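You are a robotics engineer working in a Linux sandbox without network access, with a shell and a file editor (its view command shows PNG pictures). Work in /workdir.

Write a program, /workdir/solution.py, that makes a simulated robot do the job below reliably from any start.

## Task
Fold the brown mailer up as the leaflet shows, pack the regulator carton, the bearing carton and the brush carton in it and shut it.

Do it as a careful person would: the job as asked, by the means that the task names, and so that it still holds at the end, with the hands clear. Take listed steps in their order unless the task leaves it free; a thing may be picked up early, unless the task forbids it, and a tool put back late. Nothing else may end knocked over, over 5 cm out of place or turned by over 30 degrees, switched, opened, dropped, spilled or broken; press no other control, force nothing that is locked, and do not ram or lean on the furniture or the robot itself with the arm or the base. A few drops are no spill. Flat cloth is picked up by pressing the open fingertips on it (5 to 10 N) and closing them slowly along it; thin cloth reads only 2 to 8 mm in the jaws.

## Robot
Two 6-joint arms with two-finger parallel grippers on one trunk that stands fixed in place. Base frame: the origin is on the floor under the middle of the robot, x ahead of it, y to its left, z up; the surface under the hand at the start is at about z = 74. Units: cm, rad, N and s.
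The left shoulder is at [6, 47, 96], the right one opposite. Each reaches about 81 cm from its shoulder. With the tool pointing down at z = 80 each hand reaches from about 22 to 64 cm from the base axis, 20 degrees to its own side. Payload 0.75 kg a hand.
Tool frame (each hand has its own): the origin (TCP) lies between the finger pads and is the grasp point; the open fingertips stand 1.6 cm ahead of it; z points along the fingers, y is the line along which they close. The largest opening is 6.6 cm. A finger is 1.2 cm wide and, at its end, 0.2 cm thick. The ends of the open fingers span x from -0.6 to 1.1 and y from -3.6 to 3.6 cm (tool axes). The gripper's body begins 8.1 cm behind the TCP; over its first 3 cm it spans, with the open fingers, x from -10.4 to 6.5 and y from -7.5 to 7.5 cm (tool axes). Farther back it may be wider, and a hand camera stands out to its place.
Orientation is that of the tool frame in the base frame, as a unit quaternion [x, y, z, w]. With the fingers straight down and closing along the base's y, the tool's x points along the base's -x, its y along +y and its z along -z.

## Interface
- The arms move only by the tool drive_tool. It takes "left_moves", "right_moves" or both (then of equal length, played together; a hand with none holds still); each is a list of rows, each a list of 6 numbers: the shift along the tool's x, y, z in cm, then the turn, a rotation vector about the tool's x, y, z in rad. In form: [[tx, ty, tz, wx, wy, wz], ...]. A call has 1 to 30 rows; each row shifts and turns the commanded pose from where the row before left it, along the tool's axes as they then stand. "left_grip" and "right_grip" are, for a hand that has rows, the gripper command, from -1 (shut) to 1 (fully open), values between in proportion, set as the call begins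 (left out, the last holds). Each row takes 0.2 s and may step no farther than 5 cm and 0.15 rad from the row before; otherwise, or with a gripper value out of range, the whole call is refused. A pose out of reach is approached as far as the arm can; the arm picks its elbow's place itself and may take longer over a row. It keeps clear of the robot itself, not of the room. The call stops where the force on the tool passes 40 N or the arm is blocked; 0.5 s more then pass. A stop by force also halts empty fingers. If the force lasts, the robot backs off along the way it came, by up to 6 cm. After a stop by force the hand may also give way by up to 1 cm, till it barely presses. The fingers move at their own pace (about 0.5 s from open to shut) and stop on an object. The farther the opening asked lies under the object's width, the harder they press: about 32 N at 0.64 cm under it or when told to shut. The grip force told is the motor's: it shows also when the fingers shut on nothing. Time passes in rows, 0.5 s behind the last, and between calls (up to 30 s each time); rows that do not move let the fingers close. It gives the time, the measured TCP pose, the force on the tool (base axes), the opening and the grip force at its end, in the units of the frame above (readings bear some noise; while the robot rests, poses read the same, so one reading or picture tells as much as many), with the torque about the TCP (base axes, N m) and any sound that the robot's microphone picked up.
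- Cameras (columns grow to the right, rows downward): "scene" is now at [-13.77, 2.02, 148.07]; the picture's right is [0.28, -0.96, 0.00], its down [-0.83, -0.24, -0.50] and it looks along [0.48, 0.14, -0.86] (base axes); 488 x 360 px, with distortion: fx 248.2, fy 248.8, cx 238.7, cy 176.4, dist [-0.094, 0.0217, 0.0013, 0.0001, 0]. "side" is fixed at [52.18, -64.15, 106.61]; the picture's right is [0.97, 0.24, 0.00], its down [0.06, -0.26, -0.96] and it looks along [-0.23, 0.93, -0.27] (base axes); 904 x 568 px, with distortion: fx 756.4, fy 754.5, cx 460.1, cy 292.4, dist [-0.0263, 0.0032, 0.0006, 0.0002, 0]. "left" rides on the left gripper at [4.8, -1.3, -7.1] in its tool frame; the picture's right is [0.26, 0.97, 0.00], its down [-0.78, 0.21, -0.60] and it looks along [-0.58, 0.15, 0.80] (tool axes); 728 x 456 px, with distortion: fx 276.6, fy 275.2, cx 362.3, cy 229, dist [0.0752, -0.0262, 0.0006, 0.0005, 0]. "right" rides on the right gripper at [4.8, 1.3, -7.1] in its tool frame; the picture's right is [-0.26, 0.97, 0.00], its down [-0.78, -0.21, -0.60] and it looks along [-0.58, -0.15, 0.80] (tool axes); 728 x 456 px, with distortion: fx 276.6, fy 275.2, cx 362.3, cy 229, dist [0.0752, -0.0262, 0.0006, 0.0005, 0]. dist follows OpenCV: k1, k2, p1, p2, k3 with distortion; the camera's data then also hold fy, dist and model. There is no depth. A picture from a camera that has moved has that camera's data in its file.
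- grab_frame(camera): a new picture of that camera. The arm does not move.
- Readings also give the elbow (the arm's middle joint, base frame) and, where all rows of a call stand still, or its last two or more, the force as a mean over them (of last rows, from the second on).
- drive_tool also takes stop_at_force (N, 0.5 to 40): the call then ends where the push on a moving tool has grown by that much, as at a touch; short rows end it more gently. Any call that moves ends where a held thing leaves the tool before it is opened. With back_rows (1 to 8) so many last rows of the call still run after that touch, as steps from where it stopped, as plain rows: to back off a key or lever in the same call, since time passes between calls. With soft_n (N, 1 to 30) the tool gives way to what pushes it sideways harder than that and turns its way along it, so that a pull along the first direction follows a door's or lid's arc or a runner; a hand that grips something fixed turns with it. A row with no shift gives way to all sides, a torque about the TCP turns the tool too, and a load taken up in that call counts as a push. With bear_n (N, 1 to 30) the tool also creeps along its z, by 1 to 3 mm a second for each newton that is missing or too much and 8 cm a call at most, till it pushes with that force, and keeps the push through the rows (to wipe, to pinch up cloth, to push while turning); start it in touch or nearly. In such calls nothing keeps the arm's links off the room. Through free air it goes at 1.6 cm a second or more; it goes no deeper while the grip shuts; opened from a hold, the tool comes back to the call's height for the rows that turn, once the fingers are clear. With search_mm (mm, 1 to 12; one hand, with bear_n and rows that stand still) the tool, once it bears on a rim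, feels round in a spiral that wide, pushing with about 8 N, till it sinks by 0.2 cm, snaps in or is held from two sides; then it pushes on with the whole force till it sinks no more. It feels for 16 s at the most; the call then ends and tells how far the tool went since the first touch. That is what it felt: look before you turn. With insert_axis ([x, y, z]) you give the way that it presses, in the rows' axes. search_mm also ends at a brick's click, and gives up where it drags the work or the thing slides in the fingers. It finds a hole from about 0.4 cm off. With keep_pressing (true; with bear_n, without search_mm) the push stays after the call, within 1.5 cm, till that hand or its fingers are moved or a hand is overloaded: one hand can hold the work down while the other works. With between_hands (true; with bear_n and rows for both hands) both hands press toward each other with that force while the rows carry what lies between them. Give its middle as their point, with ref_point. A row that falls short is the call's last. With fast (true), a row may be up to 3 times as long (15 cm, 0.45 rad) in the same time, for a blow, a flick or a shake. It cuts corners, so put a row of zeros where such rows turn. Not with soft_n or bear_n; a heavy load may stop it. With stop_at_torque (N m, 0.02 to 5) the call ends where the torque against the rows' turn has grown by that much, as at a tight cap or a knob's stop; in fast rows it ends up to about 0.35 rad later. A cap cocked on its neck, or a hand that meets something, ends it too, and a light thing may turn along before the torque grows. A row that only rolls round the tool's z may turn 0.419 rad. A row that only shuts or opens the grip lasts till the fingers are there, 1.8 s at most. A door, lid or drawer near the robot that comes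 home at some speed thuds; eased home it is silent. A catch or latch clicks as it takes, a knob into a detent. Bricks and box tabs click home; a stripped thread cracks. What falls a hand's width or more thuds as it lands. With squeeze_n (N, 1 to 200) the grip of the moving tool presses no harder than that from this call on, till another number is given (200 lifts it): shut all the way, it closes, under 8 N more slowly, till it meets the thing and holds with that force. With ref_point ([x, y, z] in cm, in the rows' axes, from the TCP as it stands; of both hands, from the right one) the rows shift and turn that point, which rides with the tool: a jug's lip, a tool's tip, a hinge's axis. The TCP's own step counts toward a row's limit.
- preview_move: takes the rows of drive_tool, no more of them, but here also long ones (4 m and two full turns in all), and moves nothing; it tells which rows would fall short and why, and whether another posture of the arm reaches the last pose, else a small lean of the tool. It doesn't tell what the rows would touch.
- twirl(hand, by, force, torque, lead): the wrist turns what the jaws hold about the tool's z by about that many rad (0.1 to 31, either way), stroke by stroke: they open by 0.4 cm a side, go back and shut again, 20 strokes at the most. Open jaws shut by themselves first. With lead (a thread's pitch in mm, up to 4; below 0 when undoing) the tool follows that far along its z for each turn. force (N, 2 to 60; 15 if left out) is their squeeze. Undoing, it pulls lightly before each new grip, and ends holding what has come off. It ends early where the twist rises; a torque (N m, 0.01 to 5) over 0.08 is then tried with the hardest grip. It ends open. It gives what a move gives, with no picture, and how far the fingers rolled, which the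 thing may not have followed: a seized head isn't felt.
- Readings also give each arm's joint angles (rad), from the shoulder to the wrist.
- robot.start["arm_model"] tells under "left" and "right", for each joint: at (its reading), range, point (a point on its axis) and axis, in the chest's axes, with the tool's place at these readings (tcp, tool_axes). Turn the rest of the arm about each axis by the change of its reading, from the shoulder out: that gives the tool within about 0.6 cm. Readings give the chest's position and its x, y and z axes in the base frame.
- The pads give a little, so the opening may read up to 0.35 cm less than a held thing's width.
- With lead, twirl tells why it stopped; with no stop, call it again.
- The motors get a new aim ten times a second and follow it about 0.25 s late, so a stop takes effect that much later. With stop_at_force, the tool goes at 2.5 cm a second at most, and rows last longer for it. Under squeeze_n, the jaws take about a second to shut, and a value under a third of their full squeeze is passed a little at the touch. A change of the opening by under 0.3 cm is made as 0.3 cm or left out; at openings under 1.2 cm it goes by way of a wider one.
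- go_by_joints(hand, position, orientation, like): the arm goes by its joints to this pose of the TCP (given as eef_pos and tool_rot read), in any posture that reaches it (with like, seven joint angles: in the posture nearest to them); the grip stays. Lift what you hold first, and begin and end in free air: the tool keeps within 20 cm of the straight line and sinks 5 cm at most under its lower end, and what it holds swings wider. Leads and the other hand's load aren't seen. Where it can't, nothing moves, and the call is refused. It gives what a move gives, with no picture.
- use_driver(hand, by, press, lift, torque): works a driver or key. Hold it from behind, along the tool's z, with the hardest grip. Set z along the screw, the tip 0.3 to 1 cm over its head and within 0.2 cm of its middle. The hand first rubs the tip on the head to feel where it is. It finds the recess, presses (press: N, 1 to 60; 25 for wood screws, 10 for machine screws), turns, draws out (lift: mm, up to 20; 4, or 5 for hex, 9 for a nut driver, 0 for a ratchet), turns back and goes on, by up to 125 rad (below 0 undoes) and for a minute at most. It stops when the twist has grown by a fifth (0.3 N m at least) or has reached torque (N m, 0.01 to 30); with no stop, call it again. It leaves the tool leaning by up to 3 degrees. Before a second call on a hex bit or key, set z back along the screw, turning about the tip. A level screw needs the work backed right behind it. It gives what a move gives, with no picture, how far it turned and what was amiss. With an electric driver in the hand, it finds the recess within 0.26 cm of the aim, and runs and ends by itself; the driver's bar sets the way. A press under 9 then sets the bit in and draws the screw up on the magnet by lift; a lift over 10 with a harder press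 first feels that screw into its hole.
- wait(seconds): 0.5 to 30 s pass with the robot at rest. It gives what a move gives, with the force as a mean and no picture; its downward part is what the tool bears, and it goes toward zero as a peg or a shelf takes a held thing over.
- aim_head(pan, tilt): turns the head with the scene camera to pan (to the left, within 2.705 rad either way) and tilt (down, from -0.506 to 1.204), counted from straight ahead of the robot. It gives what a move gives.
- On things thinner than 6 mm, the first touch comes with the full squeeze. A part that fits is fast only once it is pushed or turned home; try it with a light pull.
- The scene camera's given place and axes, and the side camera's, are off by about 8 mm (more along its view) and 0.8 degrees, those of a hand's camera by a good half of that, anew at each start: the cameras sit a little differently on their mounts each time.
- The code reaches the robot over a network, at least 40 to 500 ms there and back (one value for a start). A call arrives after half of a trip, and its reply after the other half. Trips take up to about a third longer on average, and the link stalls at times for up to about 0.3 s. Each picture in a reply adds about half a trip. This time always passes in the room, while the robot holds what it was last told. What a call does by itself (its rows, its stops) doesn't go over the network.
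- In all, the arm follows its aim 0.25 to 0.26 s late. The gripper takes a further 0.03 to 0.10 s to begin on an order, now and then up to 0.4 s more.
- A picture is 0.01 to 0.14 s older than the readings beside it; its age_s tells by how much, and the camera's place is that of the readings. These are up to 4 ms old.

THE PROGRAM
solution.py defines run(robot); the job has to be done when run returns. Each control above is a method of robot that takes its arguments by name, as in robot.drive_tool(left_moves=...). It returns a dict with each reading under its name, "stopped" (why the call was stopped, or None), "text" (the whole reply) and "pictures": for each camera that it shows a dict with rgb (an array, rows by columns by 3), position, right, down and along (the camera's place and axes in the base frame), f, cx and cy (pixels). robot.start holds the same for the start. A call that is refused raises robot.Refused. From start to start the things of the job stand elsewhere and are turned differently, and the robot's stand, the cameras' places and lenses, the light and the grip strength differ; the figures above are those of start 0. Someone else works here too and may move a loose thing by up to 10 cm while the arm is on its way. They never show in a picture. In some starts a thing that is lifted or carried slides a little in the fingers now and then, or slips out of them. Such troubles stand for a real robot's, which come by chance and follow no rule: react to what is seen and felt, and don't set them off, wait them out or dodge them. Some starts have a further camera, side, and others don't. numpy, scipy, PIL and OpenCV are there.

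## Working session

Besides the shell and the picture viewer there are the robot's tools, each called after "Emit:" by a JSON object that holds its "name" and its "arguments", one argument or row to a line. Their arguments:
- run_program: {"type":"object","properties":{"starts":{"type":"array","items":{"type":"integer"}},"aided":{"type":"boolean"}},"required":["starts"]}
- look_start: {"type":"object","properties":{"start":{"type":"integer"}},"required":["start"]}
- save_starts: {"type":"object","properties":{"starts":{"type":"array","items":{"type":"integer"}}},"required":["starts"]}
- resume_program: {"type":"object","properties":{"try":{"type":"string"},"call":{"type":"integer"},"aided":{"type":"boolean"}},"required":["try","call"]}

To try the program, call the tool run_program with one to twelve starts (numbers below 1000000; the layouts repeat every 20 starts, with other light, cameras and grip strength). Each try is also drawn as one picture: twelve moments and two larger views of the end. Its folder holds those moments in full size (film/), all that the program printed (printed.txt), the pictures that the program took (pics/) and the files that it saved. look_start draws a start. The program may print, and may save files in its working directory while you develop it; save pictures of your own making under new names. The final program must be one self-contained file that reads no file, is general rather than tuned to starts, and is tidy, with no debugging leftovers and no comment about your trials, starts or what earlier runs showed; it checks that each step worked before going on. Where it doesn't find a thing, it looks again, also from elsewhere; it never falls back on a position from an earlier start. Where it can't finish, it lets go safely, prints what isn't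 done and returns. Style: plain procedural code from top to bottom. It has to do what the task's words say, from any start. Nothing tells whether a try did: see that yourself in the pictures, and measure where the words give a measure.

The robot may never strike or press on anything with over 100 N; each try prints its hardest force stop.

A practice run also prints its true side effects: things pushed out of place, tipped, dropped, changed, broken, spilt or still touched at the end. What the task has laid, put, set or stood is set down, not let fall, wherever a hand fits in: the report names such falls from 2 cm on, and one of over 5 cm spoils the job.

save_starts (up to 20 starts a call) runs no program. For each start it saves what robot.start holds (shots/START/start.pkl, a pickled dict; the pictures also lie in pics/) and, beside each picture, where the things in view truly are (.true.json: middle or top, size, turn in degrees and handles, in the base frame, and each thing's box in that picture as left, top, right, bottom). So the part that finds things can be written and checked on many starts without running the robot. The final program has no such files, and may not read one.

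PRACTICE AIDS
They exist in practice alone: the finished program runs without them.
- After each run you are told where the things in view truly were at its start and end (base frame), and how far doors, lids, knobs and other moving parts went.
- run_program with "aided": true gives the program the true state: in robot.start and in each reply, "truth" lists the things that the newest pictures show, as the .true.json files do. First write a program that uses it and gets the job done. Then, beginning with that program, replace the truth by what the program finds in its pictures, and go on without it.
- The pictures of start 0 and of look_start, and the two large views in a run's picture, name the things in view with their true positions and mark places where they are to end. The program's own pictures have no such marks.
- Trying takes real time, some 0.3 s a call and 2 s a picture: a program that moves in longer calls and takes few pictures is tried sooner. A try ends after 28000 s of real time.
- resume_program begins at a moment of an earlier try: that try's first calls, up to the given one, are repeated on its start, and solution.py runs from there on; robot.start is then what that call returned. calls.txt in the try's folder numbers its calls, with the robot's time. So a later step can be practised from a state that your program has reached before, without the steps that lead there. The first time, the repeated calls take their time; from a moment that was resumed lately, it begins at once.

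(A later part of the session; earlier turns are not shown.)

```bash
cd /workdir; ls; wc -l *.py
```

```text
__pycache__
dev.py
dry.py
first.py
geo.py
kin.py
matplotlib_free.py
mot.py
mot0.py
pics
plan.py
runs
shots
show.py
solution.py
start0
steps.py
tmp
tools_mont.py
views.py
vis.py
vis0.py
   23 dev.py
  101 dry.py
   83 first.py
   25 geo.py
   48 kin.py
    5 matplotlib_free.py
  119 mot.py
   39 mot0.py
   73 plan.py
   11 show.py
    5 solution.py
  292 steps.py
   11 tools_mont.py
    5 views.py
  156 vis.py
   56 vis0.py
 1052 total
```

```bash
cd /workdir; cat runs/046_start0/log.txt | cut -c1-260; echo ------; cat runs/046_start6/log.txt | cut -c1-260
```

```text
blank 0.96
  view 1 scene {'points': 178.0, 'share': 0.59} [ 29.5   14.47 -47.47] err [0.6  0.87 0.53]
  view 2 left {'points': 161.0, 'share': 0.83} [ 29.11  13.38 -47.36] err [ 0.21 -0.22  0.64]
  view 3 left {'points': 147.0, 'share': 0.87} [ 29.29  13.16 -47.73] err [ 0.39 -0.44  0.27]
  view 4 left {'points': 202.0, 'share': 0.86} [ 29.    13.37 -47.79] err [ 0.1  -0.23  0.21]
  view 5 left {'points': 215.0, 'share': 0.69} [ 29.    13.37 -47.82] err [ 0.1  -0.23  0.18]
  view 6 left {'points': 140.0, 'share': 0.56} [ 28.89  13.44 -47.81] err [-0.01 -0.16  0.19]
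  view 7 right {'points': 80.0, 'share': 0.55} [ 28.98  13.53 -47.65] err [ 0.08 -0.07  0.35]
  view 8 right {'points': 153.0, 'share': 0.82} [ 28.97  13.51 -47.66] err [ 0.07 -0.09  0.34]
  view 9 right {'points': 172.0, 'share': 0.63} [ 28.79  13.43 -47.95] err [-0.11 -0.17  0.05]
  view 10 right {'points': 209.0, 'share': 0.67} [ 28.78  13.46 -47.96] err [-0.12 -0.14  0.04]
  view 11 right {'points': 170.0, 'share': 0.61} [ 28.76  13.57 -47.97] err [-0.14 -0.03  0.03]
fix [-0.73 -0.28  0.04  1.76  0.74 -2.85] [-0.8   0.15 -0.09  2.21  0.76 -2.84] [ 0.4  -0.06 -0.59] [ 0.15 -0.06  0.63] [0.1 0.1 0. ]
MARK v 26 t 56.5
steady 15 14 -3 90
  view 12 left {'points': 38.0, 'share': 0.32} [ 29.    13.55 -47.7 ] err [ 0.1  -0.05  0.3 ]
  edge 0.03 -0.19 z 0.15 0.15 load 7.0 4.5
   force 7 load 4.0 [-0.02  0.02  0.  ]
   force 9.5 load 5.5 [0.01 0.01 0.  ]
    39 6 load 7.0 [-0.3  -0.19  0.13] [28.7, 13.5, 74.2] -47.0 0 rwt=1.4
    40 12 load 5.5 [-0.39 -0.22  0.82] [28.7, 13.5, 74.2] -47.0 0 rwt=1.4
    41 25 load 5.5 [-0.58 -0.43  2.12] [28.6, 13.4, 74.2] -47.0 0 rwt=1.4
    42 36 load 5.5 [-0.75 -0.67  3.25] [28.5, 13.4, 74.2] -46.0 0 rwt=1.4
    43 68 load 8.0 [-1.02 -1.16  4.6 ] [28.4, 13.3, 74.2] -46.0 0 rwt=1.4
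    44 low [28.4, 13.3, 74.2] -46.0 0 rwt=1.4 l=-0.3 tf=0.6
    46 pinch 0.0 [28.4, 13.3, 74.2] -46.0 0 rwt=1.4 l=-0.3 tf=0.6
------
blank 0.89
  view 1 scene {'points': 186.0, 'share': 0.61} [28.9  21.45 -5.55] err [0.2  0.05 0.45]
  view 2 left {'points': 148.0, 'share': 0.87} [29.52 21.77 -5.72] err [0.82 0.37 0.28]
  view 3 left {'points': 141.0, 'share': 0.98} [30.02 21.51 -5.74] err [1.32 0.11 0.26]
  view 4 left {'points': 158.0, 'share': 0.8} [29.68 21.71 -5.74] err [0.98 0.31 0.26]
  view 5 left {'points': 128.0, 'share': 0.49} [29.65 21.64 -5.64] err [0.95 0.24 0.36]
  view 6 left {'points': 105.0, 'share': 0.45} [29.53 21.62 -5.58] err [0.83 0.22 0.42]
  view 7 right {'points': 73.0, 'share': 0.6} [29.36 21.46 -5.95] err [0.66 0.06 0.05]
  view 8 right {'points': 128.0, 'share': 0.7} [29.34 21.48 -5.97] err [0.64 0.08 0.03]
  view 9 right {'points': 166.0, 'share': 0.57} [29.3  21.46 -6.04] err [ 0.6   0.06 -0.04]
  view 10 right {'points': 185.0, 'share': 0.61} [29.34 21.47 -5.96] err [0.64 0.07 0.04]
  view 11 right {'points': 135.0, 'share': 0.44} [29.36 21.5  -5.92] err [0.66 0.1  0.08]
fix [ 0.47  0.02 -0.19 -1.2  -1.87  1.76] [-0.8  -0.17  0.38  1.87 -2.39  0.39] [ 0.64 -0.06 -0.88] [-0.08  0.49 -0.74] [0.11 0.12 0.  ]
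MARK v 27 t 63.0
steady 15 3 -10 90
  view 12 left {'points': 41.0, 'share': 0.33} [29.45 21.54 -5.85] err [0.75 0.14 0.15]
  edge 0.78 -0.11 z 0.06 0.19 load 7.5 4.8
   force 7 load 4.5 [-0.02  0.02  0.09]
   force 9.0 load 6.0 [-0.02  0.01  0.1 ]
    40 6 load 7.5 [-0.14 -0.06  0.84] [28.7, 21.4, 74.2] -6.0 0 bw=0.6
    41 12 load 7.5 [-0.22 -0.09  1.44] [28.6, 21.4, 74.2] -6.0 0 bw=1.2
    42 25 load 6.0 [-0.2  -0.21  2.8 ] [28.6, 21.4, 74.2] -6.0 0 bw=2.4
    43 36 load 7.5 [-0.21 -0.47  3.92] [28.6, 21.4, 74.1] -6.0 0 bw=2.4
    44 68 load 0.0 [-0.2  -3.92  4.77] [28.6, 21.4, 74.2] -6.0 0 
    45 low [28.6, 21.4, 74.2] -6.0 0 l=-0.3 tf=7.1
    47 pinch 0.0 [28.6, 21.4, 74.2] -6.0 0 l=-0.3 tf=7.1
```

```bash
cd /workdir; cat kin.py geo.py mot.py
```

```text
import numpy as np
from scipy.spatial.transform import Rotation as Rot

SIDE = {'left': 1.0, 'right': -1.0}
UPPER, BEND, FORE, HAND = 30.594, 0.1974, 30.0, 19.97
Q_LOW = np.array([-3.05, -1.81, 0.035, -3.05, -1.83, -3.05])
Q_HIGH = np.array([3.05, 1.221, 3.10, 3.05, 2.19, 3.05])

def rx(a):
    c, s = np.cos(a), np.sin(a); return np.array([[1, 0, 0], [0, c, -s], [0, s, c]])
def ry(a):
    c, s = np.cos(a), np.sin(a); return np.array([[c, 0, s], [0, 1, 0], [-s, 0, c]])
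def rz(a):
    c, s = np.cos(a), np.sin(a); return np.array([[c, -s, 0], [s, c, 0], [0, 0, 1]])
def shoulder(h): return np.array([6.0, 47.0 * SIDE[h], 96.0])
def fk(h, q, links=False):
    s = -SIDE[h]
    A = rz(s * q[0])
    e = shoulder(h) + A @ ry(q[1] + BEND) @ [0, 0, UPPER]
    F = A @ ry(q[1] + q[2])
    w = e + F[:, 2] * FORE
    R = F @ rz(s * q[3]) @ ry(q[4]) @ rz(s * q[5])
    if links: return e, w, w + R[:, 2] * HAND, R
    return w + R[:, 2] * HAND, R
def ik(h, p, R, near=None):
    s = -SIDE[h]
    d = np.asarray(p) - R[:, 2] * HAND - shoulder(h)
    az = np.arctan2(d[1], d[0]); r = np.hypot(d[0], d[1]); L = np.hypot(r, d[2])
    if L > UPPER + FORE - 0.02: return None
    up = np.arctan2(r, d[2]) - np.arccos(np.clip((UPPER**2 + L*L - FORE**2) / (2*UPPER*L), -1, 1))
    fo = np.arctan2(r - UPPER*np.sin(up), d[2] - UPPER*np.cos(up))
    M = (rz(az) @ ry(fo)).T @ R
    b = np.arccos(np.clip(M[2, 2], -1, 1)); a = np.arctan2(M[1, 2], M[0, 2]); c = np.arctan2(M[2, 1], -M[2, 0])
    wrap = lambda x: (x + np.pi) % (2*np.pi) - np.pi
    c1 = np.array([s*az, up - BEND, fo - up + BEND, s*a, b, s*c])
    c2 = np.array([s*az, up - BEND, fo - up + BEND, s*wrap(a+np.pi), -b, s*wrap(c+np.pi)])
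    if near is None: return c1
    return min((c1, c2), key=lambda q: np.abs(q - near).sum())
def joints(r, h): return np.array(r[h + '_joint angles'])[[0, 1, 3, 4, 5, 6]]
def pose(r, h): return np.array(r[h + '_eef_pos']), Rot.from_quat(r[h + '_tool_rot']).as_matrix()
def axes(h, q):
    s = -SIDE[h]
    A = rz(s * q[0]); F = A @ ry(q[1] + q[2]); G = F @ rz(s * q[3]); R = G @ ry(q[4])
    e, w, p, _ = fk(h, q, True)
    return np.array([[0, 0, s], A[:, 1], A[:, 1], s * F[:, 2], G[:, 1], s * R[:, 2]]), np.array([shoulder(h), shoulder(h), e, w, w, w])
def jac(h, q, p):
    a, o = axes(h, q)
    return np.vstack([np.cross(a, p - o).T, a.T])
import numpy as np
from scipy.spatial.transform import Rotation as Rot
def sym(P): return [(u, v) for u, v in P] + [(-u, v) for u, v in P[::-1]]
PANELS = {'base': (None, (0, 0), (0, 1), sym([(8.82, -5.65), (8.82, 5.65)])),
 'front': ('base', (0, -5.65), (0, -1), sym([(8.5, -5.65), (8.5, -12.55), (1.05, -12.55), (0.7, -11.8), (0.1, -11.5)])),
 'back': ('base', (0, 5.65), (0, 1), sym([(8.5, 5.65), (8.5, 12.55)])),
 'lid': ('back', (0, 12.55), (0, 1), sym([(7.7, 12.55), (7.7, 23.51)])),
 'tuck': ('lid', (0, 23.51), (0, 1), sym([(7.26, 23.51), (7.26, 27.4), (7.08, 28.3), (6.6, 29.05), (5.9, 29.55), (5.0, 29.72)]))}
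for s, n in ((1, 'R'), (-1, 'L')):
    m = lambda P, t=1: [(s * u, t * v) for u, v in P]
    for t, w in ((-1, 'front'), (1, 'back')):
        PANELS[w + 'ear' + n] = (w, (8.5 * s, 0), (s, 0), m([(8.5, 5.83), (13.8, 5.83), (13.8, 10.73), (11.35, 12.13), (8.5, 12.3)], t))
    PANELS['outer' + n] = ('base', (8.82 * s, 0), (s, 0), m([(8.82, -5.78), (15.72, -5.78), (15.72, 5.78), (8.82, 5.78)]))
    PANELS['top' + n] = ('outer' + n, (15.72 * s, 0), (s, 0), m([(15.72, -5.45), (16.4, -5.45), (16.4, 5.45), (15.72, 5.45)]))
    PANELS['inner' + n] = ('top' + n, (16.4 * s, 0), (s, 0), m([(16.4, -5.4), (23.18, -5.1), (23.18, 5.1), (16.4, 5.4)]))
    PANELS['wing' + n] = ('lid', (7.7 * s, 0), (s, 0), m([(7.7, 12.7), (9.62, 13.23), (11.24, 14.37), (12.63, 15.88), (13.72, 17.49), (13.71, 20.69), (7.7, 22.8)]))
def fold(name, ang):
    if name == 'base': return np.eye(3), np.zeros(3)
    parent, at, out, _ = PANELS[name]
    R0, t0 = fold(parent, ang); at = np.array([*at, 0.15])
    R = Rot.from_rotvec(np.radians(ang.get(name, 0)) * np.array([out[1], -out[0], 0.])).as_matrix()
    return R0 @ R, R0 @ (at - R @ at) + t0
def corners(name, ang):
    R, t = fold(name, ang); P = np.array(PANELS[name][3], float)
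    return np.c_[P, np.full(len(P), 0.15)] @ R.T + t
import numpy as np, pickle, re
from kin import *
S = {}
STIFF = np.array([80., 280., 300., 40., 130., 20.])
SLACK = np.array([0.002, 0.010, 0.009, 0.005, 0.006, 0.004])
TABLE = 74.0
UP = np.array([0, 0, 1.])
OTHER = {'left': 'right', 'right': 'left'}
def V(*a): return np.array(a, float)
def unit(v):
    v = np.asarray(v, float); return v / np.linalg.norm(v)
def cs(a): return np.cos(np.radians(a)), np.sin(np.radians(a))
def turn(axis, a): return Rot.from_rotvec(np.radians(a) * unit(axis)).as_matrix()
def note(*a):
    if 'fake' in S: return
    print(*[np.round(x, 2) if isinstance(x, (np.ndarray, float)) else x for x in a], file=S['file'], flush=True)
def keep(r):
    S['calls'] += 1
    if 'left_eef_pos' in r: S['r'] = {k: v for k, v in r.items() if k != 'pictures'}
    S.setdefault('pics', {}).update(r.get('pictures', {}))
    if 'truth' in r: S['T'].update({t['name'].replace('brown mailer', '').strip(): t for t in r['truth']})
    return r
def mark(name):
    S["stage"] = "after " + name
    if 'fake' in S: return
    note('MARK', name, S['calls'], 't', S['r']['time'])
    pickle.dump({k: v for k, v in S.items() if k not in ('file', 'seen', 'pics')}, open(f'mark_{name}.pkl', 'wb'))
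def restore(path):
    S.update(pickle.load(open(path, 'rb'))); S['file'] = open('log.txt', 'w')
def snap(tag):
    if 'fake' in S: S['fake'].check(tag)
    if 'fake' in S and tag in S['fake'].want: S['fake'].snap(tag)
def begin(robot):
    S.update(calls=-1, file=open('log.txt', 'w') if 'fake' not in S else None, T={}, ang={}, touching={}, moving=(), verbose=0); keep(robot.start)
    S['cmd'] = {h: pose(robot.start, h) for h in SIDE}
    S['off'] = {h: np.zeros(6) for h in SIDE}
    S['lead'] = {h: np.zeros(6) for h in SIDE}
    S['aim'] = {h: q_now(h) for h in SIDE}
    S['push'] = {h: np.zeros(3) for h in SIDE}
def q_now(h):
    q = joints(S['r'], h); p = fk(h, q)[0]
    return q + np.linalg.pinv(jac(h, q, p)[:3], 0.05) @ (S['r'][h + '_eef_pos'] - p) + S['off'][h]
def tip_of(h, q):
    p, R = fk(h, q); return p + 1.6 * R[:, 2], R
def tip(h): return tip_of(h, q_now(h))
def aim(h): return (*tip_of(h, S['aim'][h]), S['push'][h])
def between(a, b, t):
    w = Rot.from_matrix(a[1].T @ b[1]).as_rotvec()
    fa, fb = [x[2] if len(x) > 2 else np.zeros(3) for x in (a, b)]
    return a[0] + (b[0] - a[0]) * t, a[1] @ Rot.from_rotvec(w * t).as_matrix(), fa + (fb - fa) * t
def steps(a, b, step, turn=0.105):
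    fa, fb = [x[2] if len(x) > 2 else np.zeros(3) for x in (a, b)]
    return int(max(1, np.ceil(np.linalg.norm(b[0]-a[0]) / step + np.linalg.norm((fb - fa) * (1, 1, 0.5)) / 7), np.ceil(Rot.from_matrix(a[1].T @ b[1]).magnitude() / turn)))
def solve(h, t, near=None):
    q = ik(h, t[0] - 1.6 * t[1][:, 2], t[1], near)
    if q is None or (q - S['off'][h] < Q_LOW).any() or (q - S['off'][h] > Q_HIGH).any(): raise ValueError(f'{h} cannot reach {t[0].round(1)} {t[1][:,2].round(2)} {q}')
    return q
def move(robot, paths, grips={}, step=3.0, free=False, **opt):
    dense = {h: [aim(h)] for h in paths}
    for k in range(max(len(v) for v in paths.values())):
        ends = {h: (dense[h][-1], v[min(k, len(v)-1)]) for h, v in paths.items()}
        n = max(steps(a, b, step) for a, b in ends.values())
        for h, (a, b) in ends.items():
            dense[h] += [between(a, b, (i+1)/n) for i in range(n)]
    plan = {}
    for h, v in dense.items():
        q, lead = S['aim'][h], S['lead'][h]; plan[h] = [(q, lead, S['cmd'][h], None)]
        for t in v[1:]:
            q2 = solve(h, t, q); lead = np.clip(lead + 4 * (q2 - q), -SLACK, SLACK); q = q2
            plan[h].append((q, lead, fk(h, q + lead - S['off'][h] + jac(h, q, t[0])[:3].T @ t[2] / 100 / STIFF), t[2]))
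    for i0 in range(0, len(v) - 1, 30):
        args = dict(opt); S['rows'] = {}
        for h, v in plan.items():
            seg = [s[2] for s in v[i0:i0+31]]; S['rows'][h] = [s[0] for s in v[i0+1:i0+31]]
            args[h+'_moves'] = [[round(float(x), 5) for x in (*(a[1].T @ (b[0]-a[0])), *Rot.from_matrix(a[1].T @ b[1]).as_rotvec())] for a, b in zip(seg, seg[1:])]
            S['aim'][h], S['lead'][h], S['cmd'][h], S['push'][h] = v[i0 + len(seg) - 1]
            if h in grips: args[h+'_grip'] = grips[h]
        r = keep(robot.drive_tool(**args))
        extra = [l for l in r['text'].split('\n') if not re.match(r'stops so far|left_|right_|chest|head|time|(left|right) joints', l)]
        for h in (paths if S['verbose'] or extra else []): note(S['calls'], h[0], 'aim', local(aim(h)[0]), 'err', (tip(h)[0] - aim(h)[0]) @ rz(S['box'][2]), 'F', (r[h+'_contact_force'] @ rz(S['box'][2])).round(0), 'w', r[h+'_grip_width'], *[e[:110] for e in extra])
        if r['stopped'] or 'short by' in r['text']:
            for h in SIDE:
                if h in paths or S['push'][h].any(): S['aim'][h], S['cmd'][h], S['lead'][h], S['push'][h] = q_now(h), pose(r, h), np.zeros(6), np.zeros(3)
            for h in paths:
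                row = re.search(r'in row (\d+)', r['text'])
                if row and "row's line" in r['text']:
                    a, b = [s[2] for s in plan[h][i0 + int(row[1]) - 1:][:2]]
                    d = b[0] - a[0]
                    S['cmd'][h] = (a[0] + d * (d @ (pose(r, h)[0] - a[0])) / (d @ d + 1e-9), b[1])
            return False
    if free:
        for h in paths:
            S['cmd'][h] = between(S['cmd'][h], fk(h, q_now(h) - S['off'][h] + S['lead'][h]), 0.7)[:2]
    return True
def look(robot, c):
    return keep(robot.grab_frame(camera=c))['pictures'][c]
def local(p): return (p - V(*S['box'][:2], TABLE)) @ rz(S['box'][2])
def at(p, R, f=(0, 0, 0)):
    B = rz(S['box'][2]); return V(*S['box'][:2], TABLE) + B @ p, B @ R, B @ f
def sign(h): return -SIDE[h]
def tool(h, yaw, tilt, roll=0):
    s = sign(h); (c, n), (ct, st) = cs(yaw), cs(tilt)
    z, x = -V(s * c * st, n * st, ct), V(s * n, -c, 0)
    return np.column_stack([x, np.cross(z, x), z]) @ rz(np.radians(-s * roll))
def swing(h, t):
    a, b = S['aim'][h], solve(h, t)
    return [tip_of(h, a + (b - a) * k) for k in np.linspace(0, 1, 2 + int(np.abs(b - a).max() / 0.11))[1:]]
def lifted(t, d, back=0): return t[0] + UP * d - t[1][:, 2] * back, t[1]
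def feel(robot, h, force, shift=(0, 0, 0)):
    p, R = tip(h); S['aim'][h] = q_now(h); S['lead'][h] = np.zeros(6)
    return move(robot, {h: [(p + shift, R, np.asarray(force, float))]})
def rep(tag, *names):
    T = S['T']; m = T['']
    short = lambda n: ''.join(w[0] for w in n.split())
    note('   ', S['calls'], tag, m['centre'], m['yaw'], m['tilt'], ' '.join(f"{short(n)}={t['now']}" for n, t in T.items() if 'now' in t and abs(t['now']) > 0.25 and (not names or any(k in n for k in names))))
def true_box():
    if 'fake' in S: return
    T = S['T']; ax = T['right outer wall']['axis']; a, b = V(*T['right outer wall']['pivot']), V(*T['left outer wall']['pivot'])
    yaw = np.arctan2(*(a - b)[1::-1]); S['box'] = V(*T['']['centre'][:2], np.radians(T['']['yaw']) if abs(np.degrees(yaw) - T['']['yaw']) > 0.7 else yaw)
```

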